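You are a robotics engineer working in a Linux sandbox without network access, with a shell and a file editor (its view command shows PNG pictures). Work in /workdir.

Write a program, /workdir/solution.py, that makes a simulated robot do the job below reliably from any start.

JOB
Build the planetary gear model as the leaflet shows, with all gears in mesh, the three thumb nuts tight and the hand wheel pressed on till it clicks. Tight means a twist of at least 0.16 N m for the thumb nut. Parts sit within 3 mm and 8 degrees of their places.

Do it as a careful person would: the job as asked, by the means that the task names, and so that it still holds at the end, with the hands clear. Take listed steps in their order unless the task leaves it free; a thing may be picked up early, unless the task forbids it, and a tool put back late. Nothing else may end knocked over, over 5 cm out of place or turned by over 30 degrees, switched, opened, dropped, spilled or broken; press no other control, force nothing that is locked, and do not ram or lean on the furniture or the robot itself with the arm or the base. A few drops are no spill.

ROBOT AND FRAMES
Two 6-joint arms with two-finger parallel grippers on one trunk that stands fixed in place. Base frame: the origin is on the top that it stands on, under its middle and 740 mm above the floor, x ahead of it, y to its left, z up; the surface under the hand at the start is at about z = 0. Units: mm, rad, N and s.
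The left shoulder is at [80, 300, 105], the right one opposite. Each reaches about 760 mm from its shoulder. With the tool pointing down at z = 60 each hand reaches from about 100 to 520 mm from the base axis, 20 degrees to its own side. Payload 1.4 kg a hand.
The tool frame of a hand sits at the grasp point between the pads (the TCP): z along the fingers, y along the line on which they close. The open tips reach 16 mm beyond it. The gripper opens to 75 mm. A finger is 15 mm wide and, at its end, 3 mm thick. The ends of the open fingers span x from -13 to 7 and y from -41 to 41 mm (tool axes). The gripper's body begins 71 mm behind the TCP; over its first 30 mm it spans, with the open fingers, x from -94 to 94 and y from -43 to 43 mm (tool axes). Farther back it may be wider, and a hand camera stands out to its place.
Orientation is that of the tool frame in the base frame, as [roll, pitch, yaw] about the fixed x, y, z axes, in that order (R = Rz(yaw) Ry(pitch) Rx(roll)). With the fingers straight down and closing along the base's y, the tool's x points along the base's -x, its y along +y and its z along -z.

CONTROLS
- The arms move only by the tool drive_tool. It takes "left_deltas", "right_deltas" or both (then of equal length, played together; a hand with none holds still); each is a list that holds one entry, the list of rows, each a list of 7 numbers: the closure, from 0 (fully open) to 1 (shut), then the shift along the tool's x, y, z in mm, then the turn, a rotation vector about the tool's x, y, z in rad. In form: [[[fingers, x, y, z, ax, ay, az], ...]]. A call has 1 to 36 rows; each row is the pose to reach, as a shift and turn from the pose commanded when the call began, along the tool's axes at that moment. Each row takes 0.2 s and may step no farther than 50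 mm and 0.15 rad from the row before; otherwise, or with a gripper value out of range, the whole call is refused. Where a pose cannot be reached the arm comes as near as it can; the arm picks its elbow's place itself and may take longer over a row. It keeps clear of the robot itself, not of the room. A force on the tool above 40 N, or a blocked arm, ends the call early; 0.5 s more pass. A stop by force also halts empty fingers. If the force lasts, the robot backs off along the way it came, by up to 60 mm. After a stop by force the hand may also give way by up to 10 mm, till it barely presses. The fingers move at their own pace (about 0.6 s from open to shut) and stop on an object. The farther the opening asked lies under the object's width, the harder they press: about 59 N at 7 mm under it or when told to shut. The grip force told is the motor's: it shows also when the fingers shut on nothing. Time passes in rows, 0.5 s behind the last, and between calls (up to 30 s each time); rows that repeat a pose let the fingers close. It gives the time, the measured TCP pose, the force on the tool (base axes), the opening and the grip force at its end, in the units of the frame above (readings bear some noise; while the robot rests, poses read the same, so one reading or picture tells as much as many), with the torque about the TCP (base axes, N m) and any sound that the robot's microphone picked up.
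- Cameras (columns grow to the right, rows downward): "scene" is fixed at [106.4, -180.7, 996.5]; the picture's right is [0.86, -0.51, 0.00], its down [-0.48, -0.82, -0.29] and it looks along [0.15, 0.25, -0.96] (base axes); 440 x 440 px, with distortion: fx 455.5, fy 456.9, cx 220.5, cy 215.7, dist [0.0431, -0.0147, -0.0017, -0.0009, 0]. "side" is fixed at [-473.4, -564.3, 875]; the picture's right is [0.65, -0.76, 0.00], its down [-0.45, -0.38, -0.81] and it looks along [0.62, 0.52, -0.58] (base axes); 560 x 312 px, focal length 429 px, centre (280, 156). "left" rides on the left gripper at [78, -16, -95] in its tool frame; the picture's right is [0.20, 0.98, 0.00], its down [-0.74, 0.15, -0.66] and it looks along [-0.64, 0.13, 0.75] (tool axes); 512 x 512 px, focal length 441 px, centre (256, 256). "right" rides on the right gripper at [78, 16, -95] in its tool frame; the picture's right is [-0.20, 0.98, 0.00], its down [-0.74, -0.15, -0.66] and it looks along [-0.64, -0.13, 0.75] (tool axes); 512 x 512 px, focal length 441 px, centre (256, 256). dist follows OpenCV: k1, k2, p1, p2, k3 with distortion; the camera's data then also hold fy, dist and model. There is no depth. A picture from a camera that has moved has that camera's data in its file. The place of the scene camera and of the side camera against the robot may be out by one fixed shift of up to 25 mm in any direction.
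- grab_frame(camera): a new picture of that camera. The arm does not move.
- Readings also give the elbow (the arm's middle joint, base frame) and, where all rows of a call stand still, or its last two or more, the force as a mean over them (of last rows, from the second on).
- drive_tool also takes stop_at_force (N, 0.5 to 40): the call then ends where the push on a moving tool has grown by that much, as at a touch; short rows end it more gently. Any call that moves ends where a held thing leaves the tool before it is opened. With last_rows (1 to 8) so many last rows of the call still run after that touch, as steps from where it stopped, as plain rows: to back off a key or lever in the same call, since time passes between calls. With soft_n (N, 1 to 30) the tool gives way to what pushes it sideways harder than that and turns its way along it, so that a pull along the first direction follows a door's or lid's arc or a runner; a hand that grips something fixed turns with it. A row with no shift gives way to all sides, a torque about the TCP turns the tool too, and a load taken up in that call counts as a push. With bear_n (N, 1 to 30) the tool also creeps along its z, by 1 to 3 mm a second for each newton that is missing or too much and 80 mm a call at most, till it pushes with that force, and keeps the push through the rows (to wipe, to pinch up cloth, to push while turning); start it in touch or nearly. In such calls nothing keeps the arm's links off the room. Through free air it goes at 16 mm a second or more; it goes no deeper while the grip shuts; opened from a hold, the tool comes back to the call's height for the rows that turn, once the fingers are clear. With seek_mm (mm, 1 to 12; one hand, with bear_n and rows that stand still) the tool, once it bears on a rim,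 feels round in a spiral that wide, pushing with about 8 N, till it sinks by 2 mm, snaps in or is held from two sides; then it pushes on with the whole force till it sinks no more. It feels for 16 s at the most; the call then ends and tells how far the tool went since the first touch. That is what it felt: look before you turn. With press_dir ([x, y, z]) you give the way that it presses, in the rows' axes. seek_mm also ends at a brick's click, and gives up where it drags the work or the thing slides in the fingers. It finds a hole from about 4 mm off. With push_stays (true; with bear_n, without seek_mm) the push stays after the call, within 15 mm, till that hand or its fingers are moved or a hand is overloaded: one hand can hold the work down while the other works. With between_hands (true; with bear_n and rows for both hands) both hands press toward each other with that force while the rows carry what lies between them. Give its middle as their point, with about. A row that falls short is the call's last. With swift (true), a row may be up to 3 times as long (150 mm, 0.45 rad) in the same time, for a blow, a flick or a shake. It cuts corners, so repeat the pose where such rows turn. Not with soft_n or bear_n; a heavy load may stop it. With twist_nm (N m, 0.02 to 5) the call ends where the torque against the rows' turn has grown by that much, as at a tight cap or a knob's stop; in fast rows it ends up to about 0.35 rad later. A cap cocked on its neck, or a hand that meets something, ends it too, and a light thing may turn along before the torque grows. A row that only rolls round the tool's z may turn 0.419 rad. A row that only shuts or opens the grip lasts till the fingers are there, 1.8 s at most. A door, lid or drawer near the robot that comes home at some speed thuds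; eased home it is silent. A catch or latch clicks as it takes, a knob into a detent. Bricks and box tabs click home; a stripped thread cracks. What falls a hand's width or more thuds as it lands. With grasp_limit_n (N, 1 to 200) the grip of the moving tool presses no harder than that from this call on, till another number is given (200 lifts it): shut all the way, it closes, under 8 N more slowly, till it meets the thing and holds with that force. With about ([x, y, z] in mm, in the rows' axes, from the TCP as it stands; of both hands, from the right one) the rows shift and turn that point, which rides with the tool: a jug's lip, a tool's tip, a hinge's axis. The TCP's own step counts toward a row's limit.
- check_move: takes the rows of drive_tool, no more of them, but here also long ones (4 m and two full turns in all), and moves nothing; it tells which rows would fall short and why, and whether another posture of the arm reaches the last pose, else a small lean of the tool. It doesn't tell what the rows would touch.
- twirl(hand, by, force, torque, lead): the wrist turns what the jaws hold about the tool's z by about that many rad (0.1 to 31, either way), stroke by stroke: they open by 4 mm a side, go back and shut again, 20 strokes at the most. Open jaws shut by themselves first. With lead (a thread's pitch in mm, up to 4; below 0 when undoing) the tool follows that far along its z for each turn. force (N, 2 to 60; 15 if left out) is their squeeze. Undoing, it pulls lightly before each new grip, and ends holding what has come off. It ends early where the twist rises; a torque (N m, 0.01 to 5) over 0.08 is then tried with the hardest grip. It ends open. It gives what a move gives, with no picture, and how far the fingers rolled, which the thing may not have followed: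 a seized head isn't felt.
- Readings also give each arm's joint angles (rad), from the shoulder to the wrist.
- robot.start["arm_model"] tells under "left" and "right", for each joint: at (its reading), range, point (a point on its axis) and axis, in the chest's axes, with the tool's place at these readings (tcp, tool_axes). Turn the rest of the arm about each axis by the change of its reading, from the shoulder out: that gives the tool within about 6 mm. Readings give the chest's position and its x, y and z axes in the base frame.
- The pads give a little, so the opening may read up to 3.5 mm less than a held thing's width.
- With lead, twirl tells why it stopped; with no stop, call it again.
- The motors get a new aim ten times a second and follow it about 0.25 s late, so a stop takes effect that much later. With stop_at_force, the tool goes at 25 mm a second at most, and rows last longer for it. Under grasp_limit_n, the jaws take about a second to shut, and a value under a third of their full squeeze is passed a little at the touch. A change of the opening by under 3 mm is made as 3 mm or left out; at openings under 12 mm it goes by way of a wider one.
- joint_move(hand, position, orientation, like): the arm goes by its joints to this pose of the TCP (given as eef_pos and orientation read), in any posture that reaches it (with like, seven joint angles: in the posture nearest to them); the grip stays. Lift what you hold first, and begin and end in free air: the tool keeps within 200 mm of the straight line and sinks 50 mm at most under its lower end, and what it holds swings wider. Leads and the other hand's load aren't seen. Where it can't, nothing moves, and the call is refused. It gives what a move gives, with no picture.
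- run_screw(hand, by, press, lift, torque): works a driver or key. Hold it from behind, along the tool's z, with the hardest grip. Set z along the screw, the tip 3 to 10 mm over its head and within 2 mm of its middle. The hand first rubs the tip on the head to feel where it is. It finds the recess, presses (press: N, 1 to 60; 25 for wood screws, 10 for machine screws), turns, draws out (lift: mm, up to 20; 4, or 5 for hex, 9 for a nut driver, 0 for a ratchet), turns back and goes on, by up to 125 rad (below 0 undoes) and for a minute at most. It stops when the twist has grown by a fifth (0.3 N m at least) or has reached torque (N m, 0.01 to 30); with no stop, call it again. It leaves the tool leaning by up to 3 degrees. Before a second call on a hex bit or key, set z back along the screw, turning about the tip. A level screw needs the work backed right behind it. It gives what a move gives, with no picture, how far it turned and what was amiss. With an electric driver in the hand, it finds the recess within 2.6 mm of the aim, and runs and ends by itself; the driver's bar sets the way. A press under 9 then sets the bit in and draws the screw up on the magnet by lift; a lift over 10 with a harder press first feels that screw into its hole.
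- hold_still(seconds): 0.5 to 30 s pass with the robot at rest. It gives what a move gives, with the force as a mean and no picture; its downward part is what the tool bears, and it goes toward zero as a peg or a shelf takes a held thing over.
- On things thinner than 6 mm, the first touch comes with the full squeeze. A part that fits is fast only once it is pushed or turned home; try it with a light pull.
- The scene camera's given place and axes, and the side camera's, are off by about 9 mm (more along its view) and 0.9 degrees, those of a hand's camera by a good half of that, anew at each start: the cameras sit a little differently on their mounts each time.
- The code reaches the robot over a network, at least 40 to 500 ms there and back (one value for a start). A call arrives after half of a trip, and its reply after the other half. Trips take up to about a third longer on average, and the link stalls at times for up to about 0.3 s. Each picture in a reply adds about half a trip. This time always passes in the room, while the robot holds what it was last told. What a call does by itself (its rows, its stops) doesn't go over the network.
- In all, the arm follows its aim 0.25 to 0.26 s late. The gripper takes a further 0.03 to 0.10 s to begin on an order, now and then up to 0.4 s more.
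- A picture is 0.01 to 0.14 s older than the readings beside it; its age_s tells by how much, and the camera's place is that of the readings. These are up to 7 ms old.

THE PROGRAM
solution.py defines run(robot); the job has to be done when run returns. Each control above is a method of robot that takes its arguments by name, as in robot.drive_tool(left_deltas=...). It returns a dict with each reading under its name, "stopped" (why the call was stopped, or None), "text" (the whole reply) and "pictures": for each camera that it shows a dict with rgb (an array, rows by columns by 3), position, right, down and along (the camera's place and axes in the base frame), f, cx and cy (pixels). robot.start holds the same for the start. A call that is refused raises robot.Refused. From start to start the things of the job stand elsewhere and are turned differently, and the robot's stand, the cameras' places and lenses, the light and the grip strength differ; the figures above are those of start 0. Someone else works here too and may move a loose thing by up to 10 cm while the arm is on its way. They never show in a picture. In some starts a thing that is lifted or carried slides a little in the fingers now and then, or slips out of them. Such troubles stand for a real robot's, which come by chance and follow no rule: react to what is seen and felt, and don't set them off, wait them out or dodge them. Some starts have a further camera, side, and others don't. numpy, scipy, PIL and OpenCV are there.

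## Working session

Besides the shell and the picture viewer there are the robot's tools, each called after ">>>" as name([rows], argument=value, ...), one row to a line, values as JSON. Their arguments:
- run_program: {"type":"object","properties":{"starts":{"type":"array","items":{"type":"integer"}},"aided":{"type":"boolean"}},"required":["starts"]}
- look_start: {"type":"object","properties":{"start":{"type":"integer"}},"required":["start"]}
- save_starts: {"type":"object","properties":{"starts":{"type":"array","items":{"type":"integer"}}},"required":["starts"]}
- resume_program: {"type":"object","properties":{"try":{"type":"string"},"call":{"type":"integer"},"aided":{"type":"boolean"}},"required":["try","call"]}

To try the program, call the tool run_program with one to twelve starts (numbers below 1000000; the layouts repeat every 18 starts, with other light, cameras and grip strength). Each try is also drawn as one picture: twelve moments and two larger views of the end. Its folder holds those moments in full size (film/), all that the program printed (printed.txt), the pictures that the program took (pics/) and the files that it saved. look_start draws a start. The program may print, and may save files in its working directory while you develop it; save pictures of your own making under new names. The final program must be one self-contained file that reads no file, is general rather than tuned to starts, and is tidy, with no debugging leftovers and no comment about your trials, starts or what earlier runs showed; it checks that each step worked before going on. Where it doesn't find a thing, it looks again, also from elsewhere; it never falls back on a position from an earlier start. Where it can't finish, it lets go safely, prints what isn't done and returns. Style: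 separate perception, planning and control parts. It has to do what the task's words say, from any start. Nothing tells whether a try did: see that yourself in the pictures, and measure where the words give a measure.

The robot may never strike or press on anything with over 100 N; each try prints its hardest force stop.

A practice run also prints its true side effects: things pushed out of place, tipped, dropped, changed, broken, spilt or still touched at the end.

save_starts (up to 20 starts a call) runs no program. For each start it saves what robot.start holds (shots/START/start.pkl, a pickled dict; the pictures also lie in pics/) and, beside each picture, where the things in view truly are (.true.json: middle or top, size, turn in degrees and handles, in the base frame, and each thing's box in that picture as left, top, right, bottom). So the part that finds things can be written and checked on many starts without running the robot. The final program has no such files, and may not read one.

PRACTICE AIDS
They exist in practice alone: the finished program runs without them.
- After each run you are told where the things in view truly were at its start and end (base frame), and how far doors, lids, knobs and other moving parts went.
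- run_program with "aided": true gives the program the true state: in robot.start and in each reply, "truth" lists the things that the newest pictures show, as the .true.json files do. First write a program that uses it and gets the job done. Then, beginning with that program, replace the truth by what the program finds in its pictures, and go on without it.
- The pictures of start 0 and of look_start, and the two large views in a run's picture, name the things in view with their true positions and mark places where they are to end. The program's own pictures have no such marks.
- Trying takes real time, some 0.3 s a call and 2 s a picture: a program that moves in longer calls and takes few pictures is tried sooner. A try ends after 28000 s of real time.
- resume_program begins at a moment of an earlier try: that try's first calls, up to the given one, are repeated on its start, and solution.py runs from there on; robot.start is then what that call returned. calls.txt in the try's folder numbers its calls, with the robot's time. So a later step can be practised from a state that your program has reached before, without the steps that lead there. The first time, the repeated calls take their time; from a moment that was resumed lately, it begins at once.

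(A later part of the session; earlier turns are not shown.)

```bash
cd /workdir; cat src/00_head.py src/10_geometry.py src/60_hand.py
```

```text
"""Builds the planetary gear model with two arms and their hand cameras.

Lengths are in mm, angles in rad, forces in N. A pose is a 4 x 4 matrix.
The frame of a part lies in the middle of its underside, z up.
"""
import contextlib
import itertools
from dataclasses import dataclass, field
from functools import cached_property

import cv2
import numpy as np
from scipy.spatial.transform import Rotation


# ======================================================================
# Geometry
# ======================================================================

PI = np.pi
UP = np.array([0.0, 0.0, 1.0])
POINTING_DOWN = np.diag([-1.0, 1.0, -1.0])
norm = np.linalg.norm


def rotation(vector):
    return cv2.Rodrigues(np.array(vector, float))[0]


def rotation_vector(R):
    return Rotation.from_matrix(R).as_rotvec()


def rx(a):
    return rotation((a, 0, 0))


def ry(a):
    return rotation((0, a, 0))


def rz(a):
    return rotation((0, 0, a))


def pose(R=None, p=(0, 0, 0)):
    T = np.eye(4)
    if R is not None:
        T[:3, :3] = R
    T[:3, 3] = p
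    return T


def shift(x=0.0, y=0.0, z=0.0):
    return pose(p=(x, y, z))


def inverse(T):
    return pose(T[:3, :3].T, -T[:3, :3].T @ T[:3, 3])


def apply(T, points):
    return np.asarray(points, float) @ T[:3, :3].T + T[:3, 3]


def from_twist(x):
    return pose(rotation(x[3:]), x[:3])


def to_twist(T):
    return np.r_[T[:3, 3], rotation_vector(T[:3, :3])]


def skew(v):
    return np.array([[0, -v[2], v[1]], [v[2], 0, -v[0]], [-v[1], v[0], 0]])


def adjoint(T):
    """Turns a small twist in the frame T into one in T's parent frame."""
    A = np.zeros((6, 6))
    A[:3, :3] = A[3:, 3:] = T[:3, :3]
    A[:3, 3:] = skew(T[:3, 3]) @ T[:3, :3]
    return A


def wrap(angle, period=2 * PI):
    return (angle + period / 2) % period - period / 2


def bearing_of(v):
    return np.arctan2(v[1], v[0])


def yaw_of(T):
    return bearing_of(T[:3, 0])


def tilt_of(T):
    return np.arccos(np.clip(T[2, 2], -1, 1))


def ray(angle):
    return np.array([np.cos(angle), np.sin(angle), 0.0])


def tool_axes(heading, lean=0.0, roll=0.0):
    """Fingers down; the camera looks toward `heading`, and the tips lean that way by `lean`."""
    return rz(heading) @ ry(-lean) @ rx(roll) @ POINTING_DOWN


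def information(*sigmas):
    return np.diag(1 / np.square(sigmas))


class Linkage:
    """Closed-form kinematics of an arm: turns about z, y, y, y, x and z."""

    def __init__(self, model, chest):
        joints = [0, 1, 3, 4, 5, 6]
        point = np.array(model["point"])[joints] + chest
        axis = np.array(model["axis"])[joints]
        tool = pose(Rotation.from_matrix(np.array(model["tool_axes"]).T).as_matrix(), np.array(model["tcp"]) + chest)
        wrist = point[5] + axis[5] * ((point[4] - point[5]) @ axis[5])
        self.foot = np.r_[point[0, :2], point[1, 2]]
        self.collar = norm(point[1] - self.foot)
        self.lengths = norm([point[2] - point[1], point[3] - point[2], wrist - point[3]], axis=1)
        self.hand = tool[:3, :3].T @ (tool[:3, 3] - wrist)
        sense = np.sign(np.sum(self.chain(self.angles(tool))[1] * axis, 1))
        travel = (np.array(model["range"])[joints] - np.array(model["at"])[joints, None]) * sense[:, None]
        self.low, self.high = (self.angles(tool)[:, None] + np.sort(travel)).T

    def chain(self, u, stretch=0.0):
        """The tool's pose, the joints' axes and a point on each of them."""
        upper, fore, neck = self.lengths + stretch
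        out, side = ray(u[0]), ray(u[0] + PI / 2)
        pitch = np.cumsum(u[1:4])
        along = np.outer(np.cos(pitch), out) - np.outer(np.sin(pitch), UP)
        shoulder = self.foot + self.collar * out
        elbow = shoulder + upper * along[0]
        knuckle = elbow + fore * along[1]
        R = rz(u[0]) @ ry(pitch[2])
        wrist = knuckle - neck * R[:, 2]
        R = R @ rx(u[4]) @ rz(u[5])
        axes = np.array([UP, side, side, side, along[2], R[:, 2]])
        R = R @ POINTING_DOWN
        return pose(R, wrist + R @ self.hand), axes, np.array([self.foot, shoulder, elbow, knuckle, wrist, wrist])

    def angles(self, T, stretch=0.0):
        """Joint angles for a pose of the tool, or None if it is too far away."""
        upper, fore, neck = self.lengths + stretch
        wrist = T[:3, 3] - T[:3, :3] @ self.hand - self.foot
        turn = bearing_of(wrist)
        M = rz(-turn) @ T[:3, :3] @ POINTING_DOWN
        pitch = np.arctan2(M[0, 2], M[2, 2])
        x = np.hypot(wrist[0], wrist[1]) - self.collar + neck * np.sin(pitch)
        z = wrist[2] + neck * np.cos(pitch)
        cosine = (x * x + z * z - upper ** 2 - fore ** 2) / (2 * upper * fore)
        if abs(cosine) > 1:
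            return None
        bend = np.arccos(cosine)
        lift = -np.arctan2(z, x) - np.arctan2(fore * np.sin(bend), upper + fore * cosine)
        return np.array([turn, lift, bend, pitch - lift - bend,
                         -np.arcsin(np.clip(M[1, 2], -1, 1)), np.arctan2(M[1, 0], M[1, 1])])

    def margin(self, u):
        """How far the joints are from their ends and from a stretched elbow."""
        if u is None:
            return -1.0
        return min((u - self.low).min(), (self.high - u).min(), (u[2] - 0.35) / 2)


# ======================================================================
# Control: moving one hand
# ======================================================================

class Trouble(Exception):
    """A step went wrong. The text says how; `place` is where a part went missing."""

    def __init__(self, text, place=None):
        super().__init__(text)
        self.place = place


class Hand:
    def __init__(self, robot, side):
        self.robot, self.side, self.room = robot, side, Room()
        start = robot.start
        self.linkage = Linkage(start["arm_model"][side], np.array(start["chest position"]))
        self.inward = -1 if side == "left" else 1
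        self.u, self.slack, self.jitter = None, np.zeros(6), np.zeros(6)
        self.load, self.clicked = None, False
        self.offsets = [np.zeros(3)]    # how far the poses that come with pictures lie from the readings
        self.note(start)
        self.closure = float(np.clip(1 - self.opening / WIDEST, 0, 1))
        self.arm = ArmModel(self.linkage, side, measure_mount([Picture(start["pictures"][side])], side, self.opening))

    def note(self, reply, passed=()):
        """Takes in the readings of a reply; `passed` are the joint angles on the way there."""
        key = self.side + "_"
        self.told = np.array(reply[key + "eef_pos"])
        self.reading = pose(Rotation.from_euler("xyz", reply[key + "orientation"]).as_matrix(), self.told + np.median(self.offsets, 0))
        self.opening, self.force = reply[key + "grip_width"], np.array(reply[key + "contact_force"])
        self.torque = np.array(reply[key + "wrist_torque"])
        self.stopped = reply.get("stopped")
        self.clicked |= any(word in str(reply.get("heard")) for word in ("snap", "click"))
        self.fell_short = any("out of reach" in name for name in reply)
        for u in [*passed, self.linkage.angles(self.reading)]:
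            if u is not None:
                if self.u is not None:
                    self.slack = np.clip(self.slack + (u - self.u) / ArmModel.PLAY, -1, 1)
                self.u = u
        if self.load and self.opening < 0.6 * self.load.width:
            shape, self.load = self.load.shape, None
            raise Trouble(f"the {shape.name} has slipped from the fingers", self.tool[:3, 3])

    @property
    def tool(self):
        return self.arm.tool(self.u, self.slack) @ from_twist(self.jitter)

    def drive(self, rows, **options):
        """Plays rows of twists from the commanded pose."""
        rows = [[self.closure, *map(float, row)] for row in rows]
        return self.robot.drive_tool(**{self.side + "_deltas": [rows]}, **options)

    def follow(self, path, **options):
        """Goes through poses, given as they would be read. Tells whether it got to the end."""
        longest = 0.44 if options.get("swift") else 0.148
        while path:
            path = self.straight(self.reading, path[0], 45) + path[1:]
            rows = np.array([to_twist(inverse(self.reading) @ T) for T in path[:36]])
            count = 1 + int(np.cumprod(norm(np.diff(rows[:, 3:], axis=0), axis=1) < longest).sum())
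            reply = self.drive(rows[:count], **options)
            self.note(reply, [] if reply.get("stopped") else [self.linkage.angles(T) for T in path[:count - 1]])
            if self.stopped or self.fell_short:
                return False
            path = path[count:]
        return True

    def trace(self, poses, **options):
        """Goes through true poses that lie close together."""
        return self.follow([self.linkage.chain(self.aim(T))[0] for T in poses], **options)

    def aim(self, T):
        """The joint readings that put the tool at T."""
        T = T @ inverse(from_twist(self.jitter))
        u = self.arm.readings(T, self.slack)
        if u is not None:
            u = self.arm.readings(T, np.clip(self.slack + (u - self.u) / ArmModel.PLAY, -1, 1))
        if self.linkage.margin(u) < -0.01:
            raise Trouble(f"the {self.side} hand cannot reach a pose")
        return u

    def admits(self, T):
        """Whether the hand keeps clear of the robot's own body at a pose that it can reach."""
        if norm(T[:2, 3] - self.linkage.foot[:2]) > 200 and norm(T[:2, 3]) > 230:
            return True
        row = to_twist(inverse(self.reading) @ self.linkage.chain(self.arm.readings(T))[0])
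        text = self.robot.check_move(**{self.side + "_deltas": [[[0.0, *map(float, row)]]]})["text"]
        return "robot's body" not in text or "no clear posture" not in text

    def straight(self, start, goal, step):
        move = to_twist(inverse(start) @ goal)
        n = int(max(norm(move[:3]) / step, norm(move[3:]) / 0.12)) + 1
        return [start @ from_twist(move * k / n) for k in range(1, n + 1)]

    def move(self, *goals, step=30.0, **options):
        """Goes in straight lines through true poses."""
        path = [self.reading]
        for T in goals:
            path += self.straight(path[-1], self.linkage.chain(self.aim(T))[0], step)
        if not self.follow(path[1:], **options) and self.stopped:
            raise Trouble(f"the {self.side} hand was stopped: {self.stopped}")

    def settle(self, goal, within=0.6, tries=3):
        """Comes down onto a true pose. The joints stick, so each try ends with the same descent."""
        if norm(self.tool[:3, 3] - goal[:3, 3]) > 3:
            self.move(goal, step=6)
        for _ in range(tries):
            miss = self.tool[:3, 3] - goal[:3, 3]
            if norm(miss[:2]) < within and abs(miss[2]) < 2 * within:
                break
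            self.move(*(shift(*0.3 * miss + z * UP) @ goal for z in (7, 7, 3.5, 0)))

    def way_down(self):
        """The direction, in the axes of the rows, in which the tool truly goes straight down."""
        way = (inverse(self.reading) @ self.linkage.chain(self.aim(shift(z=-20) @ self.tool))[0])[:3, 3]
        return [float(x) for x in way / norm(way)]

    def press(self, force, seconds):
        """Goes straight down until it pushes with this force."""
        self.note(self.drive(np.zeros((int(np.clip(5 * seconds, 5, 36)), 6)), bear_n=force, press_dir=self.way_down()))

    def rise(self, by):
        """Goes straight up by this much, or as far as the arm can."""
        here = self.tool
        for z in np.arange(by, 4, -5):
            if self.linkage.margin(self.arm.readings(shift(z=z) @ here)) > 0.02:
                return self.move(shift(z=min(z, 10)) @ here, shift(z=z) @ here, step=12)

    def swing(self, start, goal):
        """A way between two joint readings along which the tool's height changes evenly."""
        ends = [self.linkage.chain(u)[0] for u in (start, goal)]
        for n in itertools.count(1):
            path = [self.linkage.chain(start + (goal - start) * s)[0] for s in np.linspace(0, 1, n + 1)]
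            for T, z in zip(path, np.linspace(ends[0][2, 3], ends[1][2, 3], n + 1)):
                T[2, 3] = z
            steps = np.array([to_twist(inverse(a) @ b) for a, b in zip(path, path[1:])])
            if norm(steps[:, :3], axis=1).max() < 45 and norm(steps[:, 3:], axis=1).max() < 0.125:
                return path[1:]

    def underside(self):
        """The lowest points of the fingers and of their load."""
        points = np.array([(x, y, TIP) for x in (-7, 7) for y in (-41, 41)])
        if self.load:
            points = np.r_[points, apply(self.load.pose, arc(self.load.shape.radius, 0, self.load.shape.radius / 2)[:, :3])]
        return points

    def lowest(self, T):
        return apply(T, self.underside())[:, 2].min()

    def aloft(self, T):
        """A pose above T that is clear of everything, drawn in or leaned out as far as the arm needs."""
        T = shift(y=-self.room.overlap(T[:3, 3], max(75, norm(self.underside(), axis=1).max() + 5))) @ T
        out = bearing_of(T[:3, 3] - self.linkage.foot)
        changes = itertools.product(range(-90, 150, 10), np.arange(0, 0.8, 0.1))
        for back, lean in sorted(changes, key=lambda c: abs(c[0]) + 200 * c[1]):
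            above = pose(rz(out) @ ry(-lean) @ rz(-out) @ T[:3, :3], T[:3, 3] - back * ray(out))
            above[2, 3] += max(0.0, CLEAR - self.lowest(above))
            roomy = norm(above[:2, 3] - self.linkage.foot[:2]) > 140
            if roomy and self.linkage.margin(self.arm.readings(above)) > 0.015 and self.admits(above):
                return above
        raise Trouble(f"the {self.side} hand cannot rise from a pose")

    def route(self, start, goal):
        """A swing between two joint readings, drawn in on the way if it would come near the furniture."""
        for way in range(2):
            ends = [start, goal]
            if way:
                turn = (start[0] + goal[0]) / 2
                middle = pose(tool_axes(turn + (start[5] + goal[5]) / 2), self.linkage.foot + 170 * ray(turn) + 45 * UP)
                ends.insert(1, self.aim(middle))
            path = [T for a, b in zip(ends, ends[1:]) for T in self.swing(a, b)]
            tools = [self.arm.tool(u, 0.0) for u in map(self.linkage.angles, path) if u is not None]
            gaps = [self.room.gap(apply(T, self.underside())) for T in tools]
            if min(gaps, default=np.inf) >= min(6, *gaps[:1], *gaps[-1:]):
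                break
        return path

    def travel(self, goal):
        """Rises, swings over, and comes down to a true pose."""
        for _ in range(3):
            here, path = self.tool, [self.reading]
            self.jitter = np.zeros(6)
            if self.lowest(here) < CLEAR - 5:
                path += self.straight(path[-1], self.linkage.chain(self.aim(self.aloft(here)))[0], 35)
            low = self.lowest(goal) < CLEAR
            path += self.route(self.linkage.angles(path[-1]), self.aim(self.aloft(goal) if low else goal))
            if low:
                path += self.straight(path[-1], self.linkage.chain(self.aim(goal))[0], 20)
            if self.follow(path[1:]) or not self.stopped and norm(self.tool[:3, 3] - goal[:3, 3]) < 8:
                return
            if self.stopped:
                break
        raise Trouble(f"the {self.side} hand was stopped on its way: {self.stopped or 'out of reach'}")

    def grip(self, opening, force=200):
        self.closure = float(np.clip(1 - opening / WIDEST, 0, 1))
        self.note(self.drive([np.zeros(6)], grasp_limit_n=force))

    def let_go(self, spare=8.0):
        self.load = None
        self.grip(self.opening + spare)

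    def feel(self):
        self.note(self.robot.hold_still(seconds=0.6))

    def frame(self):
        return self.robot.grab_frame(camera=self.side)["pictures"][self.side]

    def view(self):
        picture = Picture(self.frame(), self.arm.balance)
        picture.mask_gripper(self.arm.mount, self.opening)
        reading = picture.reported @ inverse(nominal_mount(self.side))
        self.offsets = self.offsets[-8:] + [reading[:3, 3] - self.told]
        u = self.linkage.angles(reading)
        if u is not None:
            self.u, self.reading = u, reading
        return View(self.arm, self.u, self.slack, picture)

    def carried(self, view):
        """The part in the fingers, if any, as a list of (shape, pose)."""
        return [(self.load.shape, view.tool @ self.load.pose)] if self.load else []

    def post(self, reach, angle, height=140.0):
        """A pose high above the table, at this distance from the arm's foot and this angle toward the other arm."""
        heading = self.inward * np.radians(angle)
        return pose(tool_axes(heading), (*(self.linkage.foot + reach * ray(heading))[:2], height))

    def can_go(self, T):
        roomy = self.room.gap(apply(T, OPEN_HAND)) > 10 and T[1, 3] * self.inward < 135
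        return roomy and self.linkage.margin(self.arm.readings(T)) > 0.06

    def lookout(self, point, turn=0.0, lean=0.0, roll=0.0, distance=90.0):
        """A pose, high above the table, from which the camera sees a point."""
        heading = bearing_of(point - self.linkage.foot)
        R = tool_axes(heading + turn, lean, roll)
        for back in sorted(range(-60, 250, 10), key=abs):
            T = pose(R, point - R @ (-45, 0, distance) - back * ray(heading + turn / 2))
            T[2, 3] = max(T[2, 3], 125)
            if self.can_go(T) and norm(T[:2, 3] - self.linkage.foot[:2]) > 100:
                return T
        return None

    def park(self):
        if norm(self.tool[:3, 3] - self.post(170, -5)[:3, 3]) > 40:
            self.travel(self.post(170, -5))
```

```bash
cd /workdir; cat src/70_survey.py src/50_plan.py
```

```text
# ======================================================================
# Control: looking for things
# ======================================================================

class Scout:
    """Moves the hand cameras about to calibrate the arms and to find the parts."""

    FIND = ((200, 25), (200, 55), (300, 45), (300, 20), (120, 60), (200, 0), (330, 60))
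    BASE_VIEWS = ((0, 0, 0, 90), (1.0, 0, 0, 90), (-1.0, 0, 0, 90), (-0.5, 0.3, 0.3, 130), (0.5, 0.3, -0.3, 130), (0, 0.35, 0, 170))
    SWEEP = ((340, 50), (340, 25), (340, 0), (320, -20), (220, -35), (220, 0), (220, 85), (120, 105), (120, 55), (120, 5), (120, -45))
    SPOTS = [np.array([x, y, 0.0]) for x in (110, 250, 390) for y in range(-520, 640, 145)]

    def __init__(self, scene, hands, steps):
        self.scene, self.hands, self.steps = scene, hands, steps

    def call(self, hand):
        """Has the other hand make room for this one."""
        for other in self.hands:
            if other is not hand:
                other.park()

    def nearest(self, point):
        hand = min(self.hands, key=lambda h: norm(point[:2] - h.linkage.foot[:2]))
        self.call(hand)
        return hand

    def needed(self, shape):
        return sum(step.shape is shape and step.placed is None for step in self.steps)

    def lacking(self):
        found = [t.shape for t in self.scene.parts if trust(t) > 0.25 and self.scene.missed(t) < 2]
        return {shape for shape in LOOKS if found.count(shape) < self.needed(shape)}

    def look(self, hand, parts=None):
        """Takes a picture and brings the map up to date with it."""
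        view = hand.view()
        self.scene.observe(view, hand.carried(view), parts)
        hand.jitter = view.jitter
        return view

    def watch(self, hand):
        """Takes a picture in which the base should be seen where it is believed to be."""
        view, scene = self.look(hand, []), self.scene
        score = scene.base.scores.get(view.number, 1.0)
        if scene.base not in view.fits and score < 0.35 and not scene.refind_base(view, hand.carried(view)) and score < 0.2:
            raise Trouble("the base is not where it was")
        hand.jitter = view.jitter
        return view

    def visit(self, hand, T):
        """Looks from a pose, if the hand can go there."""
        if T is None or self.scene.base and not hand.can_go(T):
            return None
        hand.travel(T)
        view = self.look(hand)
        view.picture.forget()
        return view

    def calibrate(self, hand):
        """Measures the camera's place on the hand, then the arm's errors from views of the base."""
        self.call(hand)
        pictures = []
        for reach, angle in ((220, 10), (130, 40), (130, 5), (200, 25)):
            hand.travel(hand.post(reach, angle))
            pictures.append(Picture(hand.frame()))
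        hand.arm.seen_mount = measure_mount(pictures, hand.side, hand.opening)
        hand.arm.set(hand.arm.x)
        for reach, angle in self.FIND * 2:
            if hand.arm not in self.scene.greys:
                self.visit(hand, hand.post(reach, angle))
        if hand.arm not in self.scene.greys:
            raise Trouble(f"the {hand.side} camera does not find the base")
        for view in self.BASE_VIEWS:
            self.visit(hand, hand.lookout(self.scene.base.position, *view))

    def survey(self):
        scene = self.scene
        for hand in self.hands:
            self.calibrate(hand)
            if hand.side == "left":
                for turn in (0.0, 0.5):
                    self.visit(hand, hand.lookout(scene.room.bench[:3, 3] * (1, 1, 0) - (50, 50, 0), turn))
                scene.room.find_bench(scene.map.views[-2:])
            for reach, angle in self.SWEEP:
                self.visit(hand, hand.post(reach, angle))
        for view in scene.map.views:
            if view.arm in scene.greys:
                view.picture.balance = view.arm.balance
                scene.observe(view)
                scene.explore(view, LOOKS)
                view.picture.forget()
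        scene.weed()
        scene.settle()
        self.confirm([t for t in scene.parts if trust(t) < 0.6 or tilt_of(t.pose) > 0.3])
        self.search()

    def confirm(self, things):
        """Looks at doubtful parts from two more sides, and at those that do not lie flat from three."""
        for thing in things:
            hand = self.nearest(thing.position)
            views = [self.visit(hand, hand.lookout(thing.position, turn)) for turn in (0.7, -0.7)]
            if thing.level is None:
                views.append(self.visit(hand, hand.lookout(thing.position, lean=-0.15, distance=75)))
                self.scene.reorient(thing, [view for view in views if view])
        self.scene.weed()
        self.scene.settle()

    def search(self, near=None, turns=(0.0,)):
        """Looks round a point, and then all over the table, until no part is lacking."""
        scene = self.scene
        if near is None:
            coverage = scene.floor.coverage()
            spots = sorted(self.SPOTS, key=lambda spot: scene.floor.at(coverage, spot))
        else:
            near = near * (1, 1, 0)
            spots = [near, *(near + 80 * ray(k * PI / 2) for k in range(4)), *sorted(self.SPOTS, key=lambda spot: norm(spot - near))]
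        for turn, spot in itertools.product(turns, spots):
            shapes, known = self.lacking(), scene.parts
            if not shapes:
                return
            hand = self.nearest(spot)
            view = self.visit(hand, hand.lookout(spot, turn))
            if view:
                for raised in (0, 22, 40) if norm(spot - scene.base.position) < 170 else (0,):
                    scene.explore(view, shapes, raised, tumbled=True)
                self.confirm([t for t in scene.parts if t not in known])

    def base_views(self, hand):
        """Views of the base from one side after another. If it has been moved, it is found again."""
        found = False
        for k in range(len(self.BASE_VIEWS) + len(self.FIND)):
            wide = k - len(self.BASE_VIEWS)
            T = hand.lookout(self.scene.base.position, *self.BASE_VIEWS[k]) if wide < 0 else hand.post(*self.FIND[wide])
            view = self.visit(hand, T)
            if view and (self.scene.base in view.fits or self.scene.refind_base(view, hand.carried(view), anywhere=True)):
                found = True
                yield view
        if not found:
            raise Trouble("the base is not to be found")

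# ======================================================================
# Planning: the leaflet's steps, and how to take and carry each part
# ======================================================================

@dataclass(eq=False)
class Step:
    shape: Shape
    at: np.ndarray          # the part's seat, in the base's frame
    entry: float            # the height of its underside when it first meets its pin
    caught: float           # a height below which it has gone onto its pin
    name: str
    placed: np.ndarray = None       # the part's pose in the base's frame, once it is on its pin
    clicked: bool = False
    presses: int = 0
    troubles: int = 0
    avoid: list = field(default_factory=list)       # grasps that have gone wrong

    @property
    def push_fit(self):
        return self.shape in (BEARING, WHEEL)

    @property
    def force(self):
        return 30.0 if self.push_fit else 4.0 if self.shape in (RING, NUT) else 7.0

    @property
    def within(self):
        """How well the part has to be centred for it to go on."""
        return 0.45 if self.shape in (PLANET, RING, BRIDGE) else 0.7

    @property
    def rest(self):
        """The height to which a push brings the part."""
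        return 46.3 if self.shape is NUT else self.at[2]


def leaflet():
    centre = [(np.zeros(3), "")]
    posts = [(p, f" on post {k + 1}") for k, p in enumerate(Base.posts)]
    steps = []
    for shape, places, z, entry, caught in (
            (SPACER, [(np.zeros(3), " on the centre pin")], 0, 28, 20), (SPACER, posts, 0, 51, 43), (BEARING, posts, 8, 51, 45),
            (SUN, centre, 8, 28, 20), (PLANET, posts, 8, 20, 11.5), (RING, centre, 0, 20, 8), (SLEEVE, posts, 15, 51, 43),
            (BRIDGE, centre, 33, 51, 40), (NUT, posts, 39, 51, 47.8), (WHEEL, centre, 44, 54, 50)):
        steps += [Step(shape, p + z * UP, entry, caught, shape.name + where) for p, where in places]
    return steps


def meshed(shape, seat, mounted):
    """A seat, turned as little as it takes for a gear's teeth to fall between those of its neighbours."""
    if shape not in (PLANET, RING):
        return seat
    turns = [PI / 12 - yaw_of(T) if s is SUN else yaw_of(T) for s, T in mounted if s is (SUN if shape is PLANET else PLANET)]
    planet = np.angle(np.exp(12j * np.array(turns)).sum()) / 12
    wanted = planet if shape is PLANET else planet / 3 + PI / 36
    return seat @ pose(rz(wrap(wanted - yaw_of(seat), shape.period)))


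# For each part: the width between the pads, and how high above its underside the fingertips end.
GRIPS = {SPACER: (18.0, 1.5), BEARING: (22.0, -1.5), SUN: (15.8, 22.0), PLANET: (40.0, 2.0), RING: (14.5, 7.0),
         SLEEVE: (13.0, 8.0), BRIDGE: (67.0, -1.5), NUT: (24.0, 5.5), WHEEL: (44.0, 12.5)}
CLEAR = 92.0                # a height above everything on the table
MAST = (0.0, 0.0, -1.0, 48.0, 0.0, 2000.0)
HAND_BODY = np.array([(x, y, -71) for x in np.linspace(-94, 94, 9) for y in (-43, 43)]
                     + [(x, y, -71) for x in (-94, 100) for y in (-20, 0, 20)] + [(-85, 0, -160)])


def grasps(shape, lean, raised=0.0):
    """Poses of the tool, in the part's frame, in which it can hold the part."""
    width, tips = GRIPS[shape]
    height = (tips + raised + 4 + 5 * abs(np.sin(lean))) * UP
    if shape is RING:
        places = [(58.75 * ray(a), a + s * PI / 2) for a in np.arange(0.5, 36, 2) * PI / 18 for s in (1, -1)]
    elif shape is BRIDGE:
        places = [((47 - width / 2) * ray(a), a + s * PI / 2) for a in np.arange(3) * shape.period for s in (1, -1)]
    else:
        places = [(np.zeros(3), a) for a in (np.arange(0.5, 12) * PI / 6 if shape is PLANET else np.arange(24) * PI / 12)]
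    back = 2.0 if shape is PLANET else 0.5
    return [pose(tool_axes(heading, lean), p + height) @ shift(back, 0, 4 - TIP) for p, heading in places]


def finger_points(opening):
    """Points on the outside of the lower fingers."""
    rows = []
    for up, back, thick in ((0, -7, 3), (8, -13, 4.3), (16, -19, 5.6), (28, -30, 7.6), (40, -41, 12.5), (53, -53, 18)):
        rows += [(7, 0, TIP - up), (7, thick, TIP - up), (back / 2, 0.7 * thick, TIP - up), (back, 0, TIP - up), (back, 3, TIP - up)]
    return np.vstack([on_finger(rows, side, opening) for side in (1, -1)])


def hand_points(opening):
    """Points on the outside of the whole hand."""
    roots = [(x, 25, -52) for x in (6, -20, -45, -70)]
    return np.vstack([finger_points(opening), HAND_BODY] + [on_finger(roots, side, opening) for side in (1, -1)])


def on_nut(place, heading):
    """The pose of a tool that turns a nut. It leans, so that the wrist stays nearly over the post."""
    return pose(tool_axes(heading, 0.17), place + (GRIPS[NUT][1] + 4) * UP) @ shift(0.5, 0, 4 - TIP)


WIDEST = 75.0
OPEN_HAND = hand_points(WIDEST)


def opening_for(shape, spare):
    return min(WIDEST, GRIPS[shape][0] + spare)


def tried(hand, tool, avoid):
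    return any(side == hand.side and norm(to_twist(inverse(T) @ tool)[3:]) < 0.4 for side, T in avoid)


@dataclass
class Plan:
    hand: "Hand"
    grasp: np.ndarray       # the tool in the part's frame
    goal: np.ndarray        # the part in the world, where it is to go
    cost: float
    relay: bool = False     # whether the goal is only a place on the table

    def approach(self, shape, T):
        """The way by which the open fingers come to a part at T, in its frame: its direction and its length."""
        if tilt_of(self.grasp @ pose(POINTING_DOWN)) < 0.65:
            return UP, shape.height - GRIPS[shape][1]
        return T[2, :3], shape.radius + 4


class Planner:
    def __init__(self, scene, hands):
        self.scene, self.hands = scene, hands
        self.heights, self.tubes = None, []

    def refresh(self, but=None):
        """Takes note of where things stand now."""
        scene = self.scene
        self.heights = scene.floor.heights()
        self.tubes = [MAST]
        for shape, T in scene.bodies(but):
            lean = np.sin(tilt_of(T))
            for x, y, inner, outer, z0, z1 in shape.tubes():
                outer += (z1 - z0) * lean / 2 + (2.5 if shape in (PLANET, SUN) else 0)
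                middle = apply(T, (x, y, (z0 + z1) / 2))
                self.tubes.append((*middle[:2], inner, outer, 0, middle[2] + (z1 - z0) / 2 + outer * lean + shape.crank))

    def floor(self, points):
        on_base = (np.abs(apply(inverse(self.scene.base.pose), points)[:, :2]) < Base.radius + 1).all(1)
        return np.where(on_base, Base.levels[0], self.scene.floor.at(self.heights, points))

    def clearance(self, tool, opening):
        """How near the hand comes to other things when it goes straight down to this pose."""
        points = apply(tool, hand_points(opening))
        x, y, inner, outer, _, top = np.array(self.tubes).T[:, :, None]
        r = np.hypot(points[:, 0] - x, points[:, 1] - y)
        body = apply(tool, HAND_BODY)
        return min(np.maximum(np.maximum(r - outer, inner - r), points[:, 2] - top).min(), (body[:, 2] - self.floor(body)).min() - 6)

    def headroom(self, tool, opening, level):
        """How far the fingertips stay above the table, the boards and the slate."""
        points = apply(tool, finger_points(opening + 3)[[0, 1, 3, 4, 30, 31, 33, 34]])
        floor = self.floor(points)
        return (points[:, 2] - (np.maximum(floor, 6) if level in (None, 6) else floor)).min()

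    def strain(self, hand, tool, lifts):
        """A cost of having the tool at this pose and at these heights above it; infinite if it cannot."""
        if tool[1, 3] * hand.inward > 135:
            return np.inf
        margin = np.inf
        for lift in lifts:
            u = hand.arm.readings(shift(z=lift) @ tool)
            margin = min(margin, hand.linkage.margin(u))
            if margin < 0.03:
                return np.inf
        gap = self.scene.room.gap(apply(tool, OPEN_HAND))
        if gap < 3:
            return np.inf
        cramped = max(0.0, 110 - norm(apply(tool, [(85, 0, -70), (-35, 0, -110)])[:, :2] - hand.linkage.foot[:2], axis=1).min())
        return 0.08 / margin + 0.15 * u[5] ** 2 + 8 / gap + (cramped / 30) ** 2

    def crowding(self, tool, opening):
        gap = self.clearance(tool, opening)
        return np.inf if gap < 0.5 else 4 / gap

    def admits(self, hand, tool):
        nearer = shift(*4 * ray(bearing_of(hand.linkage.foot - tool[:3, 3]))) @ tool
        return hand.admits(nearer) and hand.admits(shift(z=45) @ tool)

    def picks(self, hand, thing, lean, avoid):
        """The grasps that a hand can take on a part, with their costs, the best first."""
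        shape, found = thing.shape, []
        for k, grasp in enumerate(grasps(shape, lean)):
            tool, opening = thing.pose @ grasp, opening_for(shape, 10)
            raised = max(0.0, 1.2 - self.headroom(tool, opening, thing.level))
            if raised > 6 or tilt_of(tool @ pose(POINTING_DOWN)) > 0.7 or tried(hand, tool, avoid):
                continue
            grasp = shift(z=raised) @ grasp
            tool = thing.pose @ grasp
            cost = self.strain(hand, tool, (0, 45)) + 0.5 * raised + 3 * abs(lean) + 2 * tilt_of(tool @ pose(POINTING_DOWN)) ** 2
            if cost < np.inf:
                found.append((cost + self.crowding(tool, opening), grasp))
        return ((cost, grasp) for cost, grasp in sorted(found, key=lambda item: item[0])
                if cost < np.inf and self.admits(hand, thing.pose @ grasp))

    def put(self, hand, shape, grasp, seat, lift):
        """The best turn of a part on a seat for this grasp: its cost and the part's pose."""
        best = np.inf, seat
        for turn in np.arange(0, 2 * PI - 0.01, max(shape.period, PI / 18) if shape.period else PI / 12):
            goal = seat @ pose(rz(turn))
            tool = goal @ grasp
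            if abs(wrap(bearing_of(-tool[:3, 0]) - bearing_of(tool[:3, 3] - hand.linkage.foot))) < 2.2:
                cost = self.strain(hand, tool, (0, lift))
                if cost < best[0]:
                    best = min(best, (cost + self.crowding(tool, opening_for(shape, 7)), goal), key=lambda item: item[0])
        return best

    def transfer(self, hand, thing, seat, lift, leans, avoid=()):
        """The best way for one hand to bring a part to a seat, or None."""
        plans = []
        for lean in leans:
            for cost, grasp in itertools.islice(self.picks(hand, thing, lean, avoid), 4 if thing.shape in (RING, BRIDGE) else 1):
                if not plans or cost < min(plan.cost for plan in plans):
                    more, goal = self.put(hand, thing.shape, grasp, seat, lift)
                    plans += [Plan(hand, grasp, goal, cost + more)] * int(more < np.inf)
        return min(plans, key=lambda plan: plan.cost, default=None)

    def side_picks(self, hand, thing, avoid):
        """Grasps across a part that lies on its side or its top, leaning toward the end that belongs up."""
        shape, found = thing.shape, []
        middle, opening = apply(thing.pose, shape.middle), opening_for(shape, 10)
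        ways = np.arange(12) * PI / 6 if tilt_of(thing.pose) > 3 else bearing_of(thing.pose[:3, 2]) + np.array([0, PI])
        for way, lean in itertools.product(ways, (0.62, 0.4, 0.1, -0.1, -0.4, -0.62)):
            tool = pose(tool_axes(way, lean), middle) @ shift(0.5, 0, 4 - TIP)
            raised = max(0.0, 1.0 - self.headroom(tool, opening, 0))
            grasp = inverse(thing.pose) @ shift(z=raised) @ tool
            turn = tilt_of(grasp @ pose(POINTING_DOWN))
            turn = min(turn, PI - turn) if shape.tumble <= PI / 2 else turn
            if raised < 4 and not tried(hand, tool, avoid):
                cost = self.strain(hand, tool, (0, 45)) + self.crowding(thing.pose @ grasp, opening) + 0.5 * raised + 8 * turn
                found += [(cost, grasp)] * int(cost < np.inf)
        return (item for item in sorted(found, key=lambda item: item[0]) if self.admits(hand, thing.pose @ item[1]))

    def stand(self, hand, shape, grasp):
        """The best way to put a part on the table as nearly upright as this grasp allows: its cost and the part's pose."""
        best, place = (np.inf, None), self.spare_place(shape, hand)[:3, 3]
        for heading, lean in itertools.product(np.arange(24) * PI / 12, np.linspace(-0.62, 0.62, 7)):
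            T = shape.centred(tool_axes(heading, lean) @ grasp[:3, :3].T, place)
            T = shift(z=-min(shape.lowest(T), self.headroom(T @ grasp, opening_for(shape, 8), 0) - 2.5)) @ T
            tilt = min(tilt_of(T), PI - tilt_of(T)) if shape.tumble <= PI / 2 else tilt_of(T)
            cost = self.strain(hand, T @ grasp, (0, 30)) + 10 * tilt
            if cost < best[0]:
                best = min(best, (cost + self.crowding(T @ grasp, opening_for(shape, 8)), T), key=lambda item: item[0])
        return best

    def righting(self, hand, thing, avoid):
        """How a hand can turn a part that has fallen over toward upright, or None."""
        for cost, grasp in itertools.islice(self.side_picks(hand, thing, avoid), 3):
            more, goal = self.stand(hand, thing.shape, grasp)
            if more < np.inf:
                return Plan(hand, grasp, goal, cost + more, relay=True)
        return None

    def spare_place(self, shape, hand=None):
        """A bare place on the table, between the arms or else in front of this hand."""
        floor = self.scene.floor
        ideal = np.array([200.0, 0.0]) if hand is None else hand.linkage.foot[:2] * (1, 0.6) + (170, 0)
        points = floor.points[::2, ::2].reshape(-1, 3)
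        points = points[(np.abs(points[:, :2] - ideal - (15, 0)) < 112).all(1)]
        room = floor.at(floor.room(), points)
        for x, y, _, outer, *_ in self.tubes:
            room = np.minimum(room, np.hypot(points[:, 0] - x, points[:, 1] - y) - outer)
        room = np.minimum(room, np.abs(apply(inverse(self.scene.base.pose), points)[:, :2]).max(1) - Base.radius)
        merit = np.minimum(room - shape.radius, 40) - 0.1 * np.abs(points[:, :2] - ideal).sum(1)
        return shift(*points[merit.argmax(), :2])

    def plan(self, step, seat, thing, avoid=()):
        """How to bring a part to its seat: at once, or else first to a place that both hands reach."""
        self.refresh(but=thing)
        leans = (0.0, 0.2, 0.4, -0.2, -0.4, 0.6)
        lift = max(step.entry, Base.post_top) + 12 - step.at[2]
        plans = [self.transfer(hand, thing, seat, lift, leans[:4], avoid) for hand in self.hands]
        best = min(filter(None, plans), key=lambda plan: plan.cost, default=None)
        spare = self.spare_place(step.shape)
        if (best is None or best.cost > 6) and norm(spare[:2, 3] - thing.position[:2]) > 70:
            for plan in filter(None, (self.transfer(hand, thing, spare, 30, leans, avoid) for hand in self.hands)):
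                plan.cost, plan.relay = plan.cost + 4, True
                best = plan if best is None or plan.cost < best.cost else best
        if best is None and tilt_of(thing.pose) > 0.6 and thing.shape.radius < 30:
            plans = [self.righting(hand, thing, avoid) for hand in self.hands]
            best = min(filter(None, plans), key=lambda plan: plan.cost, default=None)
        return best

    def put_aside(self, hand):
        """Where a hand can put down what it holds."""
        self.refresh()
        shape, grasp = hand.load.shape, inverse(hand.load.pose)
        cost, goal = self.stand(hand, shape, grasp)
        return Plan(hand, grasp, self.spare_place(shape) if goal is None else goal, cost, relay=True)

    def regrip(self, shape, T, avoid):
        """How to get hold of a part that is on its pin, or None."""
        self.refresh()
        plans = [Plan(hand, grasp, T, cost) for hand in self.hands for lean in (0.0, 0.2)
                 for cost, grasp in itertools.islice(self.picks(hand, Thing(shape, T), lean, avoid), 1)]
        return min(plans, key=lambda plan: plan.cost, default=None)

    def stroke(self, place):
        """The hand that can turn a nut farthest at one go, and its headings from the first to the last."""
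        strokes = []
        for hand in self.hands:
            headings = bearing_of(place - hand.linkage.foot) + np.arange(1.75, -1.8, -0.14)
            tools = [on_nut(place, heading) for heading in headings]
            margins = [hand.linkage.margin(hand.arm.readings(T)) if self.strain(hand, T, (0,)) < np.inf else 0 for T in tools]
            for _, run in itertools.groupby(zip(headings, margins), key=lambda item: item[1] > 0.08):
                run = np.array(list(run))
                run = run[max(0, len(run) - 22) // 2:][:22]
                strokes += [(np.minimum(run[:, 1], 0.2).sum(), hand, run[:, 0])] * int(run[0, 1] > 0.08 and len(run) > 3)
        return max(strokes, key=lambda stroke: stroke[0], default=(0, None, None))[1:]
```

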